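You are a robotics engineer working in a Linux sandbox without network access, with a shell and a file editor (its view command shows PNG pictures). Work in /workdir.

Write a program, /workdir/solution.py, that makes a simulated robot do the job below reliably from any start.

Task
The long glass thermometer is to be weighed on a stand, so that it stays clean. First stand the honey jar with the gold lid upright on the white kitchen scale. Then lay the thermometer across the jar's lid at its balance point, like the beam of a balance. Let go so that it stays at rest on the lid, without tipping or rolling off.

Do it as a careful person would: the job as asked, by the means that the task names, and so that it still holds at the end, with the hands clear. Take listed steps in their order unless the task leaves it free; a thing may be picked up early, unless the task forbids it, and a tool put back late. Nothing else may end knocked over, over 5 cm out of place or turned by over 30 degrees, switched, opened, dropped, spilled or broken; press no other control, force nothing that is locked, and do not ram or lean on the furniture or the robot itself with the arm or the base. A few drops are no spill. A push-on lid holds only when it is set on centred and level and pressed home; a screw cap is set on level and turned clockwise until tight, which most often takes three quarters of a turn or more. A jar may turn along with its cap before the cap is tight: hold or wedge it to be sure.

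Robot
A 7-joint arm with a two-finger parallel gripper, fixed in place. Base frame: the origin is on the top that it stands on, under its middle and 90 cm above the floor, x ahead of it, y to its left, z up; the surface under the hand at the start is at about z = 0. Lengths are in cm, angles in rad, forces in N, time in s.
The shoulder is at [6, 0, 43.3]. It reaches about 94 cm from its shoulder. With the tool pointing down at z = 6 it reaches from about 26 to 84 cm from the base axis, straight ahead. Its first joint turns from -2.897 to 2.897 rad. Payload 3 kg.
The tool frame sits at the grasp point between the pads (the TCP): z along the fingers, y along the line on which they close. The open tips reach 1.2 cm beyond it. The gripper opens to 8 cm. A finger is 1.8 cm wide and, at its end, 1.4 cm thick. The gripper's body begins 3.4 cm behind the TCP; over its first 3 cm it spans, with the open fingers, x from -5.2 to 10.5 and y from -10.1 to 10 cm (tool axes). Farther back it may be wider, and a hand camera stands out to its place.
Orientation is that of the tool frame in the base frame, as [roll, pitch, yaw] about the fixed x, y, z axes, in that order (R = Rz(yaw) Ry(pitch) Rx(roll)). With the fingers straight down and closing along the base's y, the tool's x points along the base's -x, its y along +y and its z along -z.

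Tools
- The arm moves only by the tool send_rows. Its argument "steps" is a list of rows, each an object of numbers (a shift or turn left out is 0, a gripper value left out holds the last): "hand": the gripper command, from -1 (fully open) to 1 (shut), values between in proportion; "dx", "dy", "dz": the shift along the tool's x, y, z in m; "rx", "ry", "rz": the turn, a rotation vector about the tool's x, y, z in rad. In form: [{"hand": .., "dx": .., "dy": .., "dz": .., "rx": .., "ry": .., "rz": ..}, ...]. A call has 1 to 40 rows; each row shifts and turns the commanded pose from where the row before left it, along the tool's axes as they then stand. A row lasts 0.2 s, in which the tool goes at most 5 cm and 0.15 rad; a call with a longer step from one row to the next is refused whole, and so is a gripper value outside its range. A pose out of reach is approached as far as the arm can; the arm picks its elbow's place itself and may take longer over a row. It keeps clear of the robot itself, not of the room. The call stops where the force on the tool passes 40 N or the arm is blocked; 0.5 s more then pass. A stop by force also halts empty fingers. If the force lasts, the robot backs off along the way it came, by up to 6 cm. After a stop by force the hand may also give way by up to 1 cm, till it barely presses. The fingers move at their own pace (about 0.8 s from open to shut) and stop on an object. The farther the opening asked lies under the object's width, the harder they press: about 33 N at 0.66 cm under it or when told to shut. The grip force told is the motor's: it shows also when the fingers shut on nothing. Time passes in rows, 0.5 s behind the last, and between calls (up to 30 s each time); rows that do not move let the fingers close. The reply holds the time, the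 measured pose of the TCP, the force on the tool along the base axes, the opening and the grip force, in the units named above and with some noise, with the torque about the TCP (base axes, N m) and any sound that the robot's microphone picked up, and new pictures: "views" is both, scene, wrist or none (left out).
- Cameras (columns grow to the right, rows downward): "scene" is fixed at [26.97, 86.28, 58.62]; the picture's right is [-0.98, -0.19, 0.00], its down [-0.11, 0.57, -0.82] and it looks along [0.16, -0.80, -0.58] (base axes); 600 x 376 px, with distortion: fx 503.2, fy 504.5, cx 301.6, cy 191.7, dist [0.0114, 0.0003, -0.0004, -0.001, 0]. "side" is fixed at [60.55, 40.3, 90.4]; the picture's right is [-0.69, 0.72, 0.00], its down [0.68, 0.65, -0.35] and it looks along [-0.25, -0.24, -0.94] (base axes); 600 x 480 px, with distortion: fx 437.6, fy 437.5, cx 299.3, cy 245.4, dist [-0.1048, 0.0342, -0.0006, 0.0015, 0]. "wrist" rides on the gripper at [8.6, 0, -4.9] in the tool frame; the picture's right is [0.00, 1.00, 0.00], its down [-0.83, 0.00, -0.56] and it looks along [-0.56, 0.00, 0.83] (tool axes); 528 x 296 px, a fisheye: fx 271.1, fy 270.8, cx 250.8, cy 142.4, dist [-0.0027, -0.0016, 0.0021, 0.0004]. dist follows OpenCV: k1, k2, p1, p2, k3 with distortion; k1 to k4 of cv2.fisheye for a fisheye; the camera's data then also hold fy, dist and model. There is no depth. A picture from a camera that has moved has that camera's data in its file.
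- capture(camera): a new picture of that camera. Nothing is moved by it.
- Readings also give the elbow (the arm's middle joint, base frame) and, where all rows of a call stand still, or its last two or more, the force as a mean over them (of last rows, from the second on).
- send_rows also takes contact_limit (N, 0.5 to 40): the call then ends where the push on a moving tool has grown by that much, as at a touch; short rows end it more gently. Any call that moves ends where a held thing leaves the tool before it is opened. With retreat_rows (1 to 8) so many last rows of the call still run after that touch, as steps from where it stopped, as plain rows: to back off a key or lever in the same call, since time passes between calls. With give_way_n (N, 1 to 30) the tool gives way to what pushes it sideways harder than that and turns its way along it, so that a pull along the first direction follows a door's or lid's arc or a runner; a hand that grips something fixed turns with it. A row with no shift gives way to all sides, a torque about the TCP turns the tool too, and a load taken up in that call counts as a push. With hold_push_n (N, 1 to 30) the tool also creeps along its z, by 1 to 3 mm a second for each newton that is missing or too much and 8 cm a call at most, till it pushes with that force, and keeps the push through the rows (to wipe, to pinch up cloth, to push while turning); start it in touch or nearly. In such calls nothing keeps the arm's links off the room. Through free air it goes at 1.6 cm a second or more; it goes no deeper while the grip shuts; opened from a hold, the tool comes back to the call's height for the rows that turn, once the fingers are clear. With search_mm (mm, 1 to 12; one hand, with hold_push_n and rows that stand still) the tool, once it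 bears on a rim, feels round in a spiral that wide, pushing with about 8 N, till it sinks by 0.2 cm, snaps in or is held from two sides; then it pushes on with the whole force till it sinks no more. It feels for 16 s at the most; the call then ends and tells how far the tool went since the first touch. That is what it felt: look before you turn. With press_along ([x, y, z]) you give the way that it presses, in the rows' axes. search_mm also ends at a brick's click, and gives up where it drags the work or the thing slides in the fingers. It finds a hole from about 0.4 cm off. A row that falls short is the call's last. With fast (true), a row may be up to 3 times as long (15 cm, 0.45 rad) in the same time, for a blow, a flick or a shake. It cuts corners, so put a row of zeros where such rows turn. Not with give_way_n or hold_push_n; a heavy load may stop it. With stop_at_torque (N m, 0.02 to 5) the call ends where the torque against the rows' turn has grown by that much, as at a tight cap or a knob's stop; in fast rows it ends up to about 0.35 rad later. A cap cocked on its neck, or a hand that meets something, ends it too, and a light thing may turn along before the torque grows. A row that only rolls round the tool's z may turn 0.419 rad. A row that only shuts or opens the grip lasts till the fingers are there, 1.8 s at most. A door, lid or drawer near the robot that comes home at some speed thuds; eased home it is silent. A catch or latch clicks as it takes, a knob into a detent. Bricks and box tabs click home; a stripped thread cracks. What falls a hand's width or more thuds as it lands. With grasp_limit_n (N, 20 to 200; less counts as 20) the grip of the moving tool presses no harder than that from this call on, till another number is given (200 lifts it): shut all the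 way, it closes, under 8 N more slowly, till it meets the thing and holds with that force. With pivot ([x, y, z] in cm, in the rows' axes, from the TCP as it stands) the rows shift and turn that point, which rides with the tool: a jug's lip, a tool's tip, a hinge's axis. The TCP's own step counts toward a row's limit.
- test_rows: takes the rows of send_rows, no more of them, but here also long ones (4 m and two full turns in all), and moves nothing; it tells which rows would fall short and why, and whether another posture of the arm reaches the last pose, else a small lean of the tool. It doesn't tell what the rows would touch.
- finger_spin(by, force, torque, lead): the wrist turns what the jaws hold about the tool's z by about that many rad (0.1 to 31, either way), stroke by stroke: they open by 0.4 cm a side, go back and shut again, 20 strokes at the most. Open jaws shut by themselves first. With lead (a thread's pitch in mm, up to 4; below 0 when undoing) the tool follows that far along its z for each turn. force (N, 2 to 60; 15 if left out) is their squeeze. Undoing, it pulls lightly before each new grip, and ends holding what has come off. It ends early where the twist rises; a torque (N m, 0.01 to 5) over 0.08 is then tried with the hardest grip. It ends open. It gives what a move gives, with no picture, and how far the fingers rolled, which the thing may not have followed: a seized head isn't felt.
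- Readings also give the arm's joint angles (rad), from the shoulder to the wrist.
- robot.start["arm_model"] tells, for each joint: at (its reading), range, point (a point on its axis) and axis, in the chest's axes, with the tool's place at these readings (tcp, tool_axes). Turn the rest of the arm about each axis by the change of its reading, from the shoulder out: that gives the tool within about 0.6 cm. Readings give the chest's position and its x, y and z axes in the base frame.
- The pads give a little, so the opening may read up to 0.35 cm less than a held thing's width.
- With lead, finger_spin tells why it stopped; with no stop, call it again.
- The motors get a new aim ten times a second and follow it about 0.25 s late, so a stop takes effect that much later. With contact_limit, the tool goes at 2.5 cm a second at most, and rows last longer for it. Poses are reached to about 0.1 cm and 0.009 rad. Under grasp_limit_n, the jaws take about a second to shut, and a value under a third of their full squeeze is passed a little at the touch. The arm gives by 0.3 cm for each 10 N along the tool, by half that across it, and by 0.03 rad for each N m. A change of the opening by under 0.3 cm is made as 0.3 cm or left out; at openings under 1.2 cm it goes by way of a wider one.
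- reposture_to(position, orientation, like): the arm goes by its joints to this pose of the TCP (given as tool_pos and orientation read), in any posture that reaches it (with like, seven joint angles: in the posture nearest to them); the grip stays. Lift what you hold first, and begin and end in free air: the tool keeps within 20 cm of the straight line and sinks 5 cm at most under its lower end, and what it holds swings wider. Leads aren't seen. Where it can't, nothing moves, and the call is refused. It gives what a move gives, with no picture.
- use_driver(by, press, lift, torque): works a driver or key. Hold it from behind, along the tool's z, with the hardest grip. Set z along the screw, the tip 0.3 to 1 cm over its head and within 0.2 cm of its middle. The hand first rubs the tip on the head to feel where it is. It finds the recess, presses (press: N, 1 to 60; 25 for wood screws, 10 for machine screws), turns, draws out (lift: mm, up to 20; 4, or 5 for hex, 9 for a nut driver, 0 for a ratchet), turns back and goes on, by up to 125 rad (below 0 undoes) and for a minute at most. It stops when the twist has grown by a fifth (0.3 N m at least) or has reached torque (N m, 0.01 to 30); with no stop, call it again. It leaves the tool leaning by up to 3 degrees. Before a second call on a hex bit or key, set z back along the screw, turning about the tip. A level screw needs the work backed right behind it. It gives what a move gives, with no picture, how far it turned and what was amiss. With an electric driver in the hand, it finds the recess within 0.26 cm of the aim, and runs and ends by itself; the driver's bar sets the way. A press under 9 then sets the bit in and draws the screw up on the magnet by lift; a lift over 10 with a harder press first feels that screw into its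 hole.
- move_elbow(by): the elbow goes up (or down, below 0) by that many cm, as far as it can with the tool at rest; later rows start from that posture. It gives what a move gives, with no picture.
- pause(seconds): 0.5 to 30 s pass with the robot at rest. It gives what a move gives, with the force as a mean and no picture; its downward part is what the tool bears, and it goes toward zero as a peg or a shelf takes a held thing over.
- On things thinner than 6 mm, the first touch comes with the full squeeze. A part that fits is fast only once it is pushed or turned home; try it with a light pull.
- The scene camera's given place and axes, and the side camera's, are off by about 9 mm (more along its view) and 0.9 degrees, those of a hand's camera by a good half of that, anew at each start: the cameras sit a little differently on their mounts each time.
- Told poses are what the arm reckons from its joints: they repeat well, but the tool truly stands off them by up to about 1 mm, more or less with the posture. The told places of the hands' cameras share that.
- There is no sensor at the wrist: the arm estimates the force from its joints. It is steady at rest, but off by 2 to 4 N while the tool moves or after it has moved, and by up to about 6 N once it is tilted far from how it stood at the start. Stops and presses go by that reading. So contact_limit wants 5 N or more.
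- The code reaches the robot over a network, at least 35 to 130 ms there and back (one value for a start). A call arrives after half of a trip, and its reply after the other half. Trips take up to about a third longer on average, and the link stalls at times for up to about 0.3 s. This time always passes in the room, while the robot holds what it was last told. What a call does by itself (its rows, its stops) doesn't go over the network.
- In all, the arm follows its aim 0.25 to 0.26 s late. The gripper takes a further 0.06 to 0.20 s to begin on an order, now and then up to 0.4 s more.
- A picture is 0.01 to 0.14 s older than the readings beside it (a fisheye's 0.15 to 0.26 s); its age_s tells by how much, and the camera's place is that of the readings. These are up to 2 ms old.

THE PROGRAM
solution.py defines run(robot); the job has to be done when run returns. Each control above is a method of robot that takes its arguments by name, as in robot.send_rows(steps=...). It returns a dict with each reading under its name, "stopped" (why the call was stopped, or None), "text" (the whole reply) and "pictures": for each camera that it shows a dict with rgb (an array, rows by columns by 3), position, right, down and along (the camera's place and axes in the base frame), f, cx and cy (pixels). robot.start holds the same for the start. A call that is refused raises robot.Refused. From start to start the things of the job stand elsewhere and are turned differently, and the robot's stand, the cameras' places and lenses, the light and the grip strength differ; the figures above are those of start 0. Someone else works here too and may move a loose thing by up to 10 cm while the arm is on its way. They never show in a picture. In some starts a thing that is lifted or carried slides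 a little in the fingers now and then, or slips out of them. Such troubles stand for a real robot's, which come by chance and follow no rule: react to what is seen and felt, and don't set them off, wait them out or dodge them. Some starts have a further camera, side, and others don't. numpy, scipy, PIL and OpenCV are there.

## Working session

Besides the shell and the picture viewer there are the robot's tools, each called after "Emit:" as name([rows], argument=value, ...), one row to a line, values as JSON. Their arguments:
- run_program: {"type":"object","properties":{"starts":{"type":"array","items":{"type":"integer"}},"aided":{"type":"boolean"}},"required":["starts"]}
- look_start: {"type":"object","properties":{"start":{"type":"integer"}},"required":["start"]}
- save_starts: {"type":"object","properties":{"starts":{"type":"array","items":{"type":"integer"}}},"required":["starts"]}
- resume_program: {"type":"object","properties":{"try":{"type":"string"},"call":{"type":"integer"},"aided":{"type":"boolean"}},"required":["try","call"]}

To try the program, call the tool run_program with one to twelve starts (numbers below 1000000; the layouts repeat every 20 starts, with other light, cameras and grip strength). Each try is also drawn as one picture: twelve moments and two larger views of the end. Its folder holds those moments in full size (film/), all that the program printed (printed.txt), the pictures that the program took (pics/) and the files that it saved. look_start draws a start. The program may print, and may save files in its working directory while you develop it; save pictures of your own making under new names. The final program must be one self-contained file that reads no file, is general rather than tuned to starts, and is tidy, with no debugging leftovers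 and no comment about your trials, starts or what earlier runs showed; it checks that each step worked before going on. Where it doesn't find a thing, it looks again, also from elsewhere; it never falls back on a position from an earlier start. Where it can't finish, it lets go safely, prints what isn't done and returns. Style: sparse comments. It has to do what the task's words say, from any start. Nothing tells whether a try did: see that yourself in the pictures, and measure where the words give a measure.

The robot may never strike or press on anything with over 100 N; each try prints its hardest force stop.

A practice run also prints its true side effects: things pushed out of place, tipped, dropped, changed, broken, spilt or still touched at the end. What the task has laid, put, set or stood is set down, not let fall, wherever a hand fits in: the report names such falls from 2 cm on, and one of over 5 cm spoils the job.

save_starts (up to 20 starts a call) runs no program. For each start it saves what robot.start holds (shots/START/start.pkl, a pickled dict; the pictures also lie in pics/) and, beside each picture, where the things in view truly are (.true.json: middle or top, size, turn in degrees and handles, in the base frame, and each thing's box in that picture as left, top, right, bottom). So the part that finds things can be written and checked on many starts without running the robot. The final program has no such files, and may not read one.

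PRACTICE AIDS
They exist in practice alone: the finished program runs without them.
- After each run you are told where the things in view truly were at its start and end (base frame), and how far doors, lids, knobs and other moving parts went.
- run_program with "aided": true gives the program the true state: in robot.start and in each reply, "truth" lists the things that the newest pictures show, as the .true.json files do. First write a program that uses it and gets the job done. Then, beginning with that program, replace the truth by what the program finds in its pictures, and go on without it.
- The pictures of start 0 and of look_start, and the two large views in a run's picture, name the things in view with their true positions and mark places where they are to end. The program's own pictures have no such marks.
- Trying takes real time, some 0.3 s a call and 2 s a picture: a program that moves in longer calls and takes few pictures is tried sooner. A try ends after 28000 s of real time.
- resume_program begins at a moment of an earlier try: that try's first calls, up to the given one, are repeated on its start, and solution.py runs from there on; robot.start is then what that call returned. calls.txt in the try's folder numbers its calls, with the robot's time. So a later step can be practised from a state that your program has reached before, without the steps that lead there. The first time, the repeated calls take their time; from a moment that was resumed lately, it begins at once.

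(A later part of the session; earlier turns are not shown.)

```bash
cd /workdir; cat $(ls -d runs/*|tail -1)/printed.txt | cut -c1-220
```

```text
move [56.  43.6 30. ] 1.9 [55.95, 43.55, 30.08] [-3.14, 0.0, -2.44] F [-1.0, -0.8, 0.5] [0.0, -0.06, -0.01] gap 8.0 0.1 None
=== z 6.8
move [56.  43.6 13. ] 3.4 [56.05, 43.69, 12.95] [-3.14, 0.002, -2.442] F [0.2, -1.3, 1.8] [0.14, -0.11, -0.09] gap 8.0 0.1 None
move [56.  43.6  6.8] 6.5 [55.89, 43.6, 6.79] [3.14, -0.006, -2.448] F [-1.8, -0.9, -0.2] [0.12, -0.25, -0.02] gap 8.0 0.2 None
grip None 7.8 [55.91, 43.6, 6.83] [3.136, -0.003, -2.448] F [-1.2, -1.6, -0.1] [0.16, -0.22, -0.06] gap 6.88 32.8 None
move [56.  43.6  7.2] 8.8 [56.02, 43.57, 6.91] [3.14, 0.002, -2.449] F [-1.8, -0.2, -4.7] [0.03, -0.28, -0.04] gap 6.88 32.9 None
move [56.  43.6  7.8] 9.9 [55.97, 43.57, 8.08] [-3.135, -0.004, -2.438] F [-1.1, -0.8, -4.9] [0.05, -0.17, -0.11] gap 6.88 33.4 None
move [56.  43.6  8.8] 11.1 [55.95, 43.63, 8.75] [3.14, 0.0, -2.438] F [-0.1, -1.3, -5.4] [0.06, -0.02, -0.14] gap 6.88 32.6 None
pause None 14.6 [55.96, 43.62, 8.74] [3.14, 0.0, -2.438] F [-0.4, -1.4, -5.4] [0.07, -0.05, -0.14] gap 6.88 33.1 None
{'name': 'honey jar', 'centre': [56.0, 43.7, 6.7], 'size': [7.0, 7.0, 9.6], 'yaw': 50.0, 'tilt': 0, 'foot_top_z': [1.9, 11.5]}
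move [56.  43.6  6.5] 17.2 [56.03, 43.58, 6.85] [3.137, 0.001, -2.447] F [-1.6, -1.3, -4.3] [0.1, -0.22, -0.09] gap 6.88 32.4 stopped in row 8: the force on the tool changed by as much as was asked; the commanded pose no
grip None 18.1 [56.06, 43.62, 6.89] [3.138, 0.003, -2.447] F [-1.9, -2.5, 0.5] [0.25, -0.22, -0.07] gap 7.97 0.0 None
=== z 7.05
move [56.  43.6 13. ] 19.2 [55.96, 43.54, 12.96] [-3.138, 0.002, -2.447] F [-0.3, 1.2, -0.4] [-0.02, -0.12, -0.04] gap 7.97 0.1 None
move [55.7  44.    7.05] 22.1 [55.72, 44.01, 7.1] [-3.138, 0.002, -2.447] F [-1.0, -2.0, 1.4] [0.17, -0.18, 0.0] gap 7.97 0.1 None
grip None 23.7 [55.73, 44.0, 7.1] [3.14, -0.005, -2.443] F [0.6, -1.8, 0.7] [0.15, -0.12, -0.01] gap 6.88 32.4 None
move [55.7  44.    7.45] 24.7 [55.64, 44.06, 7.17] [-3.14, 0.0, -2.444] F [1.0, -0.7, -3.6] [0.08, 0.0, 0.01] gap 6.88 33.1 None
move [55.7  44.    8.05] 25.8 [55.68, 43.95, 8.3] [-3.14, 0.0, -2.444] F [-1.1, -0.5, -4.4] [0.03, -0.12, -0.01] gap 6.88 33.2 None
move [55.7  44.    9.05] 27.0 [55.73, 44.01, 8.99] [-3.14, 0.002, -2.444] F [-1.3, -1.7, -7.0] [0.16, -0.22, -0.01] gap 6.88 33.0 None
pause None 30.6 [55.74, 44.01, 8.99] [-3.14, 0.002, -2.444] F [-1.3, -1.7, -6.8] [0.15, -0.21, 0.0] gap 6.88 33.1 None
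{'name': 'honey jar', 'centre': [55.7, 44.0, 6.7], 'size': [7.0, 7.0, 9.6], 'yaw': 49.0, 'tilt': 0, 'foot_top_z': [1.9, 11.5]}
move [55.7  44.    6.75] 33.0 [55.78, 44.03, 7.13] [3.136, 0.003, -2.443] F [-2.3, -0.8, -4.2] [-0.01, -0.31, -0.08] gap 6.88 32.5 stopped in row 8: the force on the tool changed by as much as was asked; the commanded po
grip None 34.0 [55.79, 44.04, 7.14] [3.136, 0.003, -2.443] F [-1.1, -1.7, 0.1] [0.09, -0.18, -0.05] gap 8.0 0.0 None
=== z 7.05
move [55.7 44.  13. ] 35.0 [55.62, 43.95, 12.91] [-3.14, -0.004, -2.443] F [-2.0, -2.2, -0.6] [0.15, -0.26, -0.02] gap 8.0 0.0 None
move [55.8  44.1   7.05] 37.9 [55.84, 44.12, 7.1] [-3.14, -0.002, -2.443] F [-1.0, 0.7, -0.1] [-0.21, -0.14, 0.06] gap 8.0 0.1 None
grip None 39.2 [55.82, 44.11, 7.06] [3.137, 0.002, -2.444] F [-0.3, 0.7, 0.0] [-0.1, -0.13, 0.0] gap 6.88 33.2 None
move [55.8  44.1   7.45] 40.2 [55.8, 44.14, 7.26] [-3.14, -0.005, -2.444] F [-1.6, 0.1, -4.2] [-0.13, -0.17, -0.02] gap 6.88 33.5 None
move [55.8  44.1   8.05] 41.3 [55.8, 44.1, 8.28] [-3.135, 0.005, -2.443] F [-2.1, -0.5, -4.7] [-0.05, -0.19, -0.05] gap 6.88 33.1 None
move [55.8  44.1   9.05] 42.5 [55.84, 44.1, 9.05] [3.138, -0.001, -2.442] F [-0.7, -1.8, -6.0] [0.08, 0.01, -0.06] gap 6.88 32.7 None
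pause None 46.0 [55.83, 44.1, 9.04] [3.138, -0.001, -2.442] F [-0.9, -1.8, -6.2] [0.08, -0.01, -0.05] gap 6.88 33.0 None
{'name': 'honey jar', 'centre': [55.8, 44.1, 6.8], 'size': [7.0, 7.0, 9.6], 'yaw': 49.0, 'tilt': 0, 'foot_top_z': [2.0, 11.6]}
move [55.8  44.1   6.75] 48.6 [55.84, 44.07, 7.02] [3.138, -0.001, -2.442] F [-1.4, -0.9, -5.5] [0.09, -0.1, -0.06] gap 6.88 33.5 stopped in row 8: the force on the tool changed by as much as was asked; the commanded pos
grip None 49.6 [55.81, 44.12, 7.03] [3.138, -0.001, -2.442] F [-2.0, -1.6, -1.4] [0.2, -0.19, -0.05] gap 8.0 0.1 None
=== z 9.3
move [55.8 44.1 13. ] 50.5 [55.72, 44.04, 12.99] [-3.14, 0.004, -2.442] F [-1.8, -0.2, 0.2] [-0.02, -0.2, -0.07] gap 8.0 0.1 None
move [55.8 44.1  9.3] 52.6 [55.86, 44.09, 9.29] [-3.14, 0.004, -2.442] F [0.5, -0.2, 0.0] [0.09, 0.03, 0.1] gap 8.0 0.1 None
grip None 53.9 [55.88, 44.09, 9.3] [3.14, -0.004, -2.442] F [-0.9, -1.1, 0.2] [0.2, -0.1, 0.08] gap 5.86 32.6 None
move [55.8 44.1  9.7] 54.9 [55.76, 44.15, 9.49] [-3.14, 0.003, -2.442] F [-0.3, 0.0, -6.3] [0.04, -0.13, 0.03] gap 5.86 32.7 None
move [55.8 44.1 10.3] 56.0 [55.8, 44.13, 10.55] [3.14, -0.004, -2.45] F [-1.7, -0.2, -5.4] [0.01, -0.15, -0.07] gap 5.86 33.1 None
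move [55.8 44.1 11.3] 57.2 [55.85, 44.05, 11.28] [-3.14, 0.005, -2.442] F [-3.3, -1.7, -5.8] [0.16, -0.25, -0.02] gap 5.86 32.5 None
pause None 60.8 [55.84, 44.05, 11.25] [-3.14, 0.005, -2.442] F [-3.2, -1.7, -5.9] [0.15, -0.25, -0.02] gap 5.86 33.4 None
{'name': 'honey jar', 'centre': [55.8, 44.1, 6.8], 'size': [7.0, 7.0, 9.6], 'yaw': 49.0, 'tilt': 1, 'foot_top_z': [1.9, 11.6]}
move [55.8 44.1  9. ] 63.3 [55.8, 44.11, 9.3] [3.138, -0.004, -2.442] F [-1.5, -1.6, -4.3] [0.14, -0.18, 0.0] gap 5.86 33.2 stopped in row 8: the force on the tool changed by as much as was asked; the commanded pose now 
grip None 64.5 [55.76, 44.11, 9.3] [3.138, -0.004, -2.442] F [-1.5, -1.2, -0.4] [0.14, -0.16, -0.02] gap 7.97 0.1 None
=== z 9.0
move [55.8 44.1 13. ] 65.2 [55.75, 44.02, 12.94] [-3.14, 0.004, -2.442] F [-2.4, -1.1, 0.1] [0.1, -0.29, -0.04] gap 7.97 0.0 None
move [55.8 44.1  9. ] 67.4 [55.82, 44.2, 9.03] [-3.14, 0.004, -2.442] F [-0.1, -1.0, 0.7] [0.1, -0.08, -0.05] gap 7.97 0.1 None
grip None 69.0 [55.84, 44.16, 9.03] [-3.135, 0.0, -2.442] F [-0.4, -2.7, 1.4] [0.3, -0.1, -0.04] gap 5.92 32.7 None
move [55.8 44.1  9.4] 69.9 [55.79, 44.09, 9.2] [3.136, -0.005, -2.442] F [-0.2, 0.8, -5.2] [-0.12, -0.14, -0.06] gap 5.92 33.1 None
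move [55.8 44.1 10. ] 71.1 [55.75, 44.09, 10.17] [-3.141, 0.004, -2.45] F [-1.6, -0.1, -4.9] [0.04, -0.24, -0.01] gap 5.92 33.1 None
move [55.8 44.1 11. ] 72.2 [55.88, 44.09, 11.07] [-3.141, 0.004, -2.441] F [-1.6, 0.8, -5.2] [-0.07, -0.21, -0.04] gap 5.92 32.9 None
pause None 75.8 [55.86, 44.09, 11.04] [-3.141, 0.004, -2.441] F [-1.6, 0.9, -5.3] [-0.08, -0.23, -0.03] gap 5.92 32.8 None
{'name': 'honey jar', 'centre': [55.8, 44.1, 6.8], 'size': [7.0, 7.0, 9.6], 'yaw': 49.0, 'tilt': 0, 'foot_top_z': [2.0, 11.6]}
move [55.8 44.1  8.7] 78.3 [55.78, 44.1, 9.02] [-3.14, -0.009, -2.442] F [-0.4, -0.1, -4.6] [0.05, -0.12, 0.0] gap 5.92 32.8 stopped in row 8: the force on the tool changed by as much as was asked; the commanded pose now
grip None 79.5 [55.79, 44.11, 9.03] [-3.14, -0.009, -2.442] F [-0.4, 0.2, 1.1] [0.01, -0.12, 0.01] gap 8.0 0.1 None
```

```bash
cd /workdir; cat > dev/arm_head.py <<'E'
import json
import numpy as np
from scipy.spatial.transform import Rotation as Rot

def down(psi):
    return Rot.from_euler('xyz',[np.pi,0,np.pi+psi]).as_matrix()

class Arm:
    def __init__(s,robot):
        s.r=robot; s.last=robot.start; s.T={}
        s.note(robot.start); s.cp,s.cR=s.p,s.R
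    def note(s,rep):
        if 'tool_pos' in rep: s.last=rep
        for t in (rep.get('truth') or []):
            if isinstance(t,dict): s.T[t['name']]=t
        return rep
    @property
    def p(s): return np.array(s.last['tool_pos'],float)
    @property
    def R(s): return Rot.from_euler('xyz',s.last['orientation']).as_matrix()
    def move(s,p,R=None,step=4.0,hand=None,rest=0,**kw):
        p=np.array(p,float); p0,R0=s.cp,s.cR
        R=R0 if R is None else R
        w=Rot.from_matrix(R0.T@R).as_rotvec()
        n=int(max(1,np.ceil(np.linalg.norm(p-p0)/step),np.ceil(np.linalg.norm(w)/0.14)))
        rows=[]
        for i in range(n):
            Ri=R0@Rot.from_rotvec(w*i/n).as_matrix()
            d=Ri.T@(p-p0)/n/100
            row=dict(dx=d[0],dy=d[1],dz=d[2],rx=w[0]/n,ry=w[1]/n,rz=w[2]/n)
            if hand is not None: row['hand']=hand
            rows.append({k:float(v) for k,v in row.items()})
        rows+=[{'dx':0.0}]*rest
        rep=s.note(s.r.send_rows(steps=rows,**kw))
        if rep['stopped']:
            d=p-p0; t=np.clip((s.p-p0)@d/max(d@d,1e-9),0,1)
            s.cp=p0+t*d; s.cR=R0@Rot.from_rotvec(w*t).as_matrix()
        else: s.cp,s.cR=p,R
        s.show('move',p)
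        return rep
    def show(s,tag,p=None):
        l=s.last
        print(tag,None if p is None else np.round(p,2),l['clock'],l['tool_pos'],l['orientation'],'F',l['ft_force'],'gap',l['finger_gap'],l['grasp_force'],(l['stopped'] or '')[:60])
    def grip(s,h,n=1,**kw):
        rep=s.note(s.r.send_rows(steps=[{'hand':h}]*n,**kw)); s.show('grip'); return rep
    def tr(s,keys=('honey jar','lab thermometer')):
        for k in keys:
            t=s.T.get(k); print('   ',k,t and (t['centre'],t['yaw'],t['tilt'],t['foot_top_z']))
    def cap(s,c='wrist'):
        return s.note(s.r.capture(camera=c))

E
cat dev/arm_head.py > solution.py; cat >> solution.py <<'E'
def run(robot):
    a=Arm(robot)
    TH=('lab thermometer',)
    psi=np.radians(40)
    a.move([50,30,32],down(psi),views='both')
    jar=np.array(a.T['lid']['centre']); pan=np.array(a.T['kitchen scale pan']['top'])
    a.move([jar[0],jar[1],20],down(psi))
    a.move([jar[0],jar[1],13],down(psi),views='wrist')
    jar=np.array(a.T['lid']['centre'])
    a.move([jar[0],jar[1],9.0],down(psi),step=1,contact_limit=8)
    a.grip(1,n=2)
    a.move([jar[0],jar[1],12.5],down(psi),step=1)
    a.move([pan[0],pan[1],12.5],down(psi),step=2,views='wrist')
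    a.move([pan[0],pan[1],10.0],down(psi),step=0.3,contact_limit=6)
    a.grip(-1)
    a.move([pan[0],pan[1],22],down(psi),views='both'); a.tr()
    lid=np.array(a.T['lid']['centre'])
    th=a.T['lab thermometer']; c=np.array(th['centre']); psi=(np.radians(th['yaw'])+np.pi/3)%np.pi-np.pi/3
    a.move([c[0],c[1],22],down(psi),views='wrist')
    th=a.T['lab thermometer']; c=np.array(th['centre']); psi=(np.radians(th['yaw'])+np.pi/3)%np.pi-np.pi/3
    u=np.array([np.cos(np.radians(th['yaw'])),np.sin(np.radians(th['yaw'])),0])
    a.move([c[0],c[1],4],down(psi),hand=0.3)
    a.move([c[0],c[1],1.35],down(psi),step=0.5,contact_limit=6)
    a.grip(1,grasp_limit_n=20,views='wrist'); a.tr(TH)
    a.move([c[0],c[1],15],down(psi),step=2,views='wrist'); a.tr(TH)
    a.move([lid[0],lid[1],15],down(psi),step=2,views='wrist'); a.tr(TH)
    print('lid',lid,'u',u)
    sgn=1 if robot.start['tool_pos'][1]>20 else -1
    for k,d in enumerate((0,1,1.5,2,2.5,3,3.5,4,4.5)):
        q=lid+u*d*sgn
        print('=== offset',d*sgn)
        a.move([q[0],q[1],13.5],step=1)
        a.move([q[0],q[1],12.0],step=0.1,contact_limit=5)
        a.move(a.cp,rest=2)
        a.grip(0.6,n=2,views='wrist'); a.tr(TH)
        a.note(robot.pause(seconds=3)); a.cap(); a.tr(TH)
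        if a.T['lab thermometer']['tilt'] not in (0,1,179,180) and a.T['lab thermometer']['foot_top_z'][0]<11: break
        a.grip(1,n=1)
        a.move(a.cp+[0,0,1],step=1)
    a.grip(-0.5)
    a.move(a.cp+[0,0,10],step=2,views='both'); a.tr()
E
```

```text
(no output)
```

Emit:
run_program(starts=[0,1], aided=true)

```text
start 0: the program ran to its end; ended at 145 s after 90 calls; force stops 0; side effects: none; picture: runs/005_start0/film.png
truly, at the start (base frame, cm): honey jar middle [56.0, 43.6, 4.8], turned 49.0 degrees; kitchen scale pan top [33.1, 23.5, 1.8], turned -135.0 degrees; lab thermometer middle [56.8, 23.6, 0.6], turned -145.0 degrees; lid middle [56.0, 43.6, 9.3], turned 49.0 degrees; kitchen scale middle [31.8, 24.8, 0.9], turned -135.0 degrees; kettle switch middle [70.2, 16.9, 3.8], turned to 0.0 degrees (shut 0.0, open 14.0); kettle lid middle [77.8, 8.8, 21.5], turned to -0.0 degrees (shut 0.0, open 82.0); kitchen scale tare button middle [21.8, 26.9, 1.9], slid to -0.0 (shut 0.0, open 0.2); kettle middle [75.1, 8.2, 11.4], turned -165.0 degrees; kettle base middle [78.1, 9.0, 1.2], turned -165.0 degrees; measuring jug middle [85.9, 36.5, 7.3], turned -135.0 degrees
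truly, at the end (base frame, cm): honey jar middle [55.9, 43.7, 4.8], turned 48.0 degrees; kitchen scale pan top [33.1, 23.5, 1.8], turned -135.0 degrees; lab thermometer middle [55.6, 17.7, 0.6], turned -146.0 degrees; lid middle [55.9, 43.7, 9.3], turned 48.0 degrees; kitchen scale middle [31.8, 24.8, 0.9], turned -135.0 degrees; kettle switch middle [70.2, 16.9, 3.8], turned to 0.0 degrees (shut 0.0, open 14.0); measuring jug middle [85.9, 36.5, 7.3], turned -135.0 degrees; kitchen scale tare button middle [21.8, 26.9, 1.9], slid to -0.0 (shut 0.0, open 0.2); tea towel middle [76.5, 62.4, 0.3], its own corners [[71.4, 81.9, 0.1], [71.2, 81.4, 0.3], [71.8, 81.1, 0.4], [72.1, 80.8, 0.6]], 26% lying open; kettle lid middle [77.8, 8.8, 21.5], turned to -0.0 degrees (shut 0.0, open 82.0); kettle middle [75.1, 8.2, 11.4], turned -165.0 degrees
truly, parts that move: kettle switch turns from 0 (shut) to 14 (open) degrees: 0 at the start, 0 to 0 on the way, 0 at the end; kettle lid turns from 0 (shut) to 82 (open) degrees: -0 at the start, -0 to -0 on the way, -0 at the end; kitchen scale tare button slides from 0 (shut) to 2 (open) mm: -0 at the start, -0 to -0 on the way, -0 at the end; narrow top drawer slides from 0 (shut) to 420 (open) mm: 0 at the start, 0 to 0 on the way, 0 at the end
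1 
move [53.03 41.69 12.  ] 109.0 [53.17, 41.73, 12.13] [-3.14, 0.002, -2.527] F [-1.2, -1.3, 1.0] gap 0.0 19.1 
move [53.03 41.69 12.  ] 110.1 [53.16, 41.73, 12.12] [-3.14, 0.002, -2.527] F [-1.1, -1.4, 1.2] gap 0.0 18.7 
grip None 111.3 [53.16, 41.73, 12.12] [-3.14, 0.002, -2.527] F [-1.0, -1.3, 1.2] gap 1.61 0.1 
    lab thermometer ([55.6, 17.7, 0.6], -146.0, 0, [0.0, 1.1])
    lab thermometer ([55.6, 17.7, 0.6], -146.0, 0, [0.0, 1.1])
grip None 116.3 [53.16, 41.73, 12.11] [-3.14, 0.002, -2.527] F [-1.2, -1.4, 1.1] gap 0.0 9.0 
move [53.03 41.69 13.  ] 117.0 [53.11, 41.74, 13.04] [-3.14, 0.002, -2.527] F [-0.4, -1.6, -0.7] gap 0.0 8.6 
=== offset 4
move [52.62 41.41 13.5 ] 117.8 [52.68, 41.47, 13.53] [-3.14, 0.002, -2.527] F [-1.7, -0.8, -0.6] gap 0.0 8.8 
move [52.62 41.41 12.  ] 121.3 [52.72, 41.46, 12.09] [-3.14, 0.002, -2.527] F [-2.5, 0.1, -0.3] gap 0.0 8.8 
move [52.62 41.41 12.  ] 122.5 [52.72, 41.47, 12.1] [-3.14, 0.002, -2.527] F [-2.6, 0.0, -0.3] gap 0.0 8.9 
grip None 123.9 [52.71, 41.47, 12.1] [-3.14, 0.002, -2.527] F [-2.5, 0.1, -0.3] gap 1.61 0.0 
    lab thermometer ([55.6, 17.7, 0.6], -146.0, 0, [0.0, 1.1])
    lab thermometer ([55.6, 17.7, 0.6], -146.0, 0, [0.0, 1.1])
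grip None 128.8 [52.71, 41.46, 12.09] [-3.14, 0.002, -2.527] F [-2.5, 0.1, -0.1] gap 0.0 8.5 
move [52.62 41.41 13.  ] 129.6 [52.66, 41.44, 13.04] [-3.14, 0.002, -2.527] F [-0.6, -1.8, -1.1] gap 0.0 8.0 
=== offset 4.5
move [52.21 41.12 13.5 ] 130.3 [52.31, 41.16, 13.61] [-3.14, 0.002, -2.527] F [-2.0, -1.5, 0.6] gap 0.0 8.8 
move [52.21 41.12 12.  ] 133.9 [52.31, 41.18, 12.1] [-3.14, 0.002, -2.527] F [-1.9, -0.5, 1.5] gap 0.0 8.9 
move [52.21 41.12 12.  ] 135.1 [52.3, 41.17, 12.08] [-3.14, 0.002, -2.527] F [-1.9, -0.6, 1.4] gap 0.0 9.0 
grip None 136.4 [52.3, 41.18, 12.08] [-3.14, 0.002, -2.527] F [-1.9, -0.5, 1.3] gap 1.61 0.0 
    lab thermometer ([55.6, 17.7, 0.6], -146.0, 0, [0.0, 1.1])
    lab thermometer ([55.6, 17.7, 0.6], -146.0, 0, [0.0, 1.1])
grip None 141.2 [52.3, 41.18, 12.07] [-3.14, 0.002, -2.527] F [-1.9, -0.7, 1.3] gap 0.0 19.1 
move [52.21 41.12 13.  ] 142.0 [52.28, 41.16, 13.0] [-3.14, 0.002, -2.527] F [-2.9, -0.2, -1.2] gap 0.0 19.4 
grip None 143.3 [52.27, 41.16, 13.09] [-3.14, 0.002, -2.527] F [-2.3, -1.3, -1.2] gap 6.01 0.1 
move [52.21 41.12 23.  ] 144.9 [52.21, 41.16, 23.08] [-3.14, 0.002, -2.527] F [0.2, -0.5, -0.6] gap 6.01 0.0 
    honey jar ([55.9, 43.7, 4.8], 48.0, 0, [0.0, 9.6])
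    lab thermometer ([55.6, 17.7, 0.6], -146.0, 0, [0.0, 1.1])

start 1: the program ran to its end; ended at 135 s after 90 calls; force stops 0; side effects: none; picture: runs/005_start1/film.png
truly, at the start (base frame, cm): honey jar middle [51.7, 38.3, 4.8], turned -93.0 degrees; kitchen scale pan top [33.1, 23.5, 1.8], turned -135.0 degrees; lab thermometer middle [54.3, 15.8, 0.6], turned 23.0 degrees; lid middle [51.7, 38.3, 9.3], turned -93.0 degrees; kettle lid middle [77.8, 8.8, 21.5], turned to -0.0 degrees (shut 0.0, open 82.0); stock pot lid middle [38.5, -27.2, 27.9], turned -127.0 degrees; kettle middle [75.1, 8.2, 11.4], turned -165.0 degrees; kettle switch middle [70.2, 16.9, 3.8], turned to 0.0 degrees (shut 0.0, open 14.0); kitchen scale middle [31.8, 24.8, 0.9], turned -135.0 degrees; stock pot middle [38.5, -27.2, 16.1], turned -127.0 degrees; induction plate middle [37.1, -25.8, 3.3], turned -135.0 degrees; kettle base middle [78.1, 9.0, 1.2], turned -165.0 degrees; induction plate plug middle [74.3, -27.6, 22.0], turned -135.0 degrees; kitchen scale tare button middle [21.8, 26.9, 1.9], slid to -0.0 (shut 0.0, open 0.2)
truly, at the end (base frame, cm): honey jar middle [33.2, 23.4, 6.6], turned -92.0 degrees; kitchen scale pan top [33.1, 23.5, 1.8], turned -135.0 degrees; lab thermometer middle [62.1, 14.5, 0.6], turned 24.0 degrees; lid middle [33.2, 23.4, 11.1], turned -92.0 degrees; kitchen scale middle [31.8, 24.8, 0.9], turned -135.0 degrees; kitchen scale tare button middle [21.8, 26.9, 1.9], slid to -0.0 (shut 0.0, open 0.2); narrow top drawer middle [32.5, 17.0, -15.2], slid to 0.0 (shut 0.0, open 42.0)
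truly, parts that move: kettle lid turns from 0 (shut) to 82 (open) degrees: -0 at the start, -0 to -0 on the way, -0 at the end; kettle switch turns from 0 (shut) to 14 (open) degrees: 0 at the start, 0 to 0 on the way, 0 at the end; kitchen scale tare button slides from 0 (shut) to 2 (open) mm: -0 at the start, -0 to -0 on the way, -0 at the end; narrow top drawer slides from 0 (shut) to 420 (open) mm: 0 at the start, 0 to 0 on the way, 0 at the end; induction plate heat dial turns from 210 (shut) to 0 (open) degrees: 210 at the start, 210 to 210 on the way, 210 at the end
.02, 12.98] [-3.141, 0.0, -2.739] F [-0.4, 1.1, 0.3] gap 0.0 0.0 stopped in row 7: the force on the tool changed by as much a
move [29.98 22.03 12.98] 100.0 [30.02, 22.02, 12.98] [-3.141, 0.0, -2.739] F [-0.6, 0.7, 0.4] gap 0.0 0.2 
grip None 101.2 [29.98, 21.99, 12.98] [-3.141, 0.002, -2.739] F [-0.3, 0.6, 0.1] gap 1.61 0.0 
    lab thermometer ([62.1, 14.5, 0.6], 24.0, 1, [0.0, 1.1])
    lab thermometer ([62.1, 14.5, 0.6], 24.0, 1, [0.0, 1.1])
grip None 106.1 [29.98, 21.99, 12.99] [-3.141, 0.002, -2.739] F [-0.4, 0.5, 0.1] gap 0.0 11.0 
move [29.98 22.03 13.98] 106.9 [29.92, 21.99, 13.93] [-3.141, 0.002, -2.739] F [0.4, 0.5, -0.4] gap 0.0 11.2 
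=== offset -4
move [29.52 21.84 13.5 ] 107.7 [29.46, 21.8, 13.51] [3.142, 0.002, -2.741] F [0.7, 1.0, -0.8] gap 0.0 11.1 
move [29.52 21.84 12.  ] 111.3 [29.53, 21.86, 12.0] [-3.141, 0.0, -2.738] F [-0.1, 0.3, -0.1] gap 0.0 11.2 
move [29.52 21.84 12.  ] 112.5 [29.52, 21.87, 12.01] [-3.141, 0.002, -2.738] F [0.0, 0.3, -0.1] gap 0.0 11.0 
grip None 113.9 [29.52, 21.87, 12.01] [-3.141, 0.002, -2.738] F [0.0, 0.2, -0.2] gap 1.61 0.2 
    lab thermometer ([62.1, 14.5, 0.6], 24.0, 1, [0.0, 1.1])
    lab thermometer ([62.1, 14.5, 0.6], 24.0, 1, [0.0, 1.1])
grip None 118.8 [29.52, 21.86, 12.0] [-3.141, 0.002, -2.738] F [0.1, 0.3, -0.1] gap 0.0 19.5 
move [29.52 21.84 13.  ] 119.5 [29.5, 21.85, 12.97] [-3.141, 0.002, -2.738] F [0.0, -0.2, -1.3] gap 0.0 20.0 
=== offset -4.5
move [29.06 21.64 13.5 ] 120.4 [29.03, 21.62, 13.51] [-3.141, 0.002, -2.738] F [0.5, -0.7, -0.8] gap 0.0 19.2 
move [29.06 21.64 12.  ] 124.0 [29.0, 21.57, 12.01] [-3.141, 0.0, -2.738] F [0.7, -0.5, 0.1] gap 0.0 19.8 
move [29.06 21.64 12.  ] 125.2 [29.0, 21.57, 12.03] [-3.141, 0.002, -2.738] F [0.7, -0.4, 0.0] gap 0.0 19.4 
grip None 126.3 [29.0, 21.57, 12.02] [-3.141, 0.002, -2.738] F [0.8, -0.5, -0.1] gap 1.61 0.0 
    lab thermometer ([62.1, 14.5, 0.6], 24.0, 1, [0.0, 1.1])
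    lab thermometer ([62.1, 14.5, 0.6], 24.0, 1, [0.0, 1.1])
grip None 131.2 [29.0, 21.57, 12.02] [-3.141, 0.0, -2.738] F [0.7, -0.4, -0.1] gap 0.0 0.0 
move [29.06 21.64 13.  ] 132.0 [29.04, 21.63, 13.01] [-3.141, 0.002, -2.738] F [0.9, 0.3, -0.3] gap 0.0 0.1 
grip None 133.4 [29.04, 21.62, 12.99] [-3.141, 0.002, -2.738] F [0.8, 0.3, -0.3] gap 5.95 0.0 
move [29.06 21.64 23.  ] 135.0 [29.02, 21.64, 23.02] [-3.141, 0.002, -2.738] F [1.1, 0.1, -1.3] gap 5.95 0.1 
    honey jar ([33.2, 23.4, 6.6], -92.0, 0, [1.8, 11.4])
    lab thermometer ([62.1, 14.5, 0.6], 24.0, 1, [0.0, 1.1])
```

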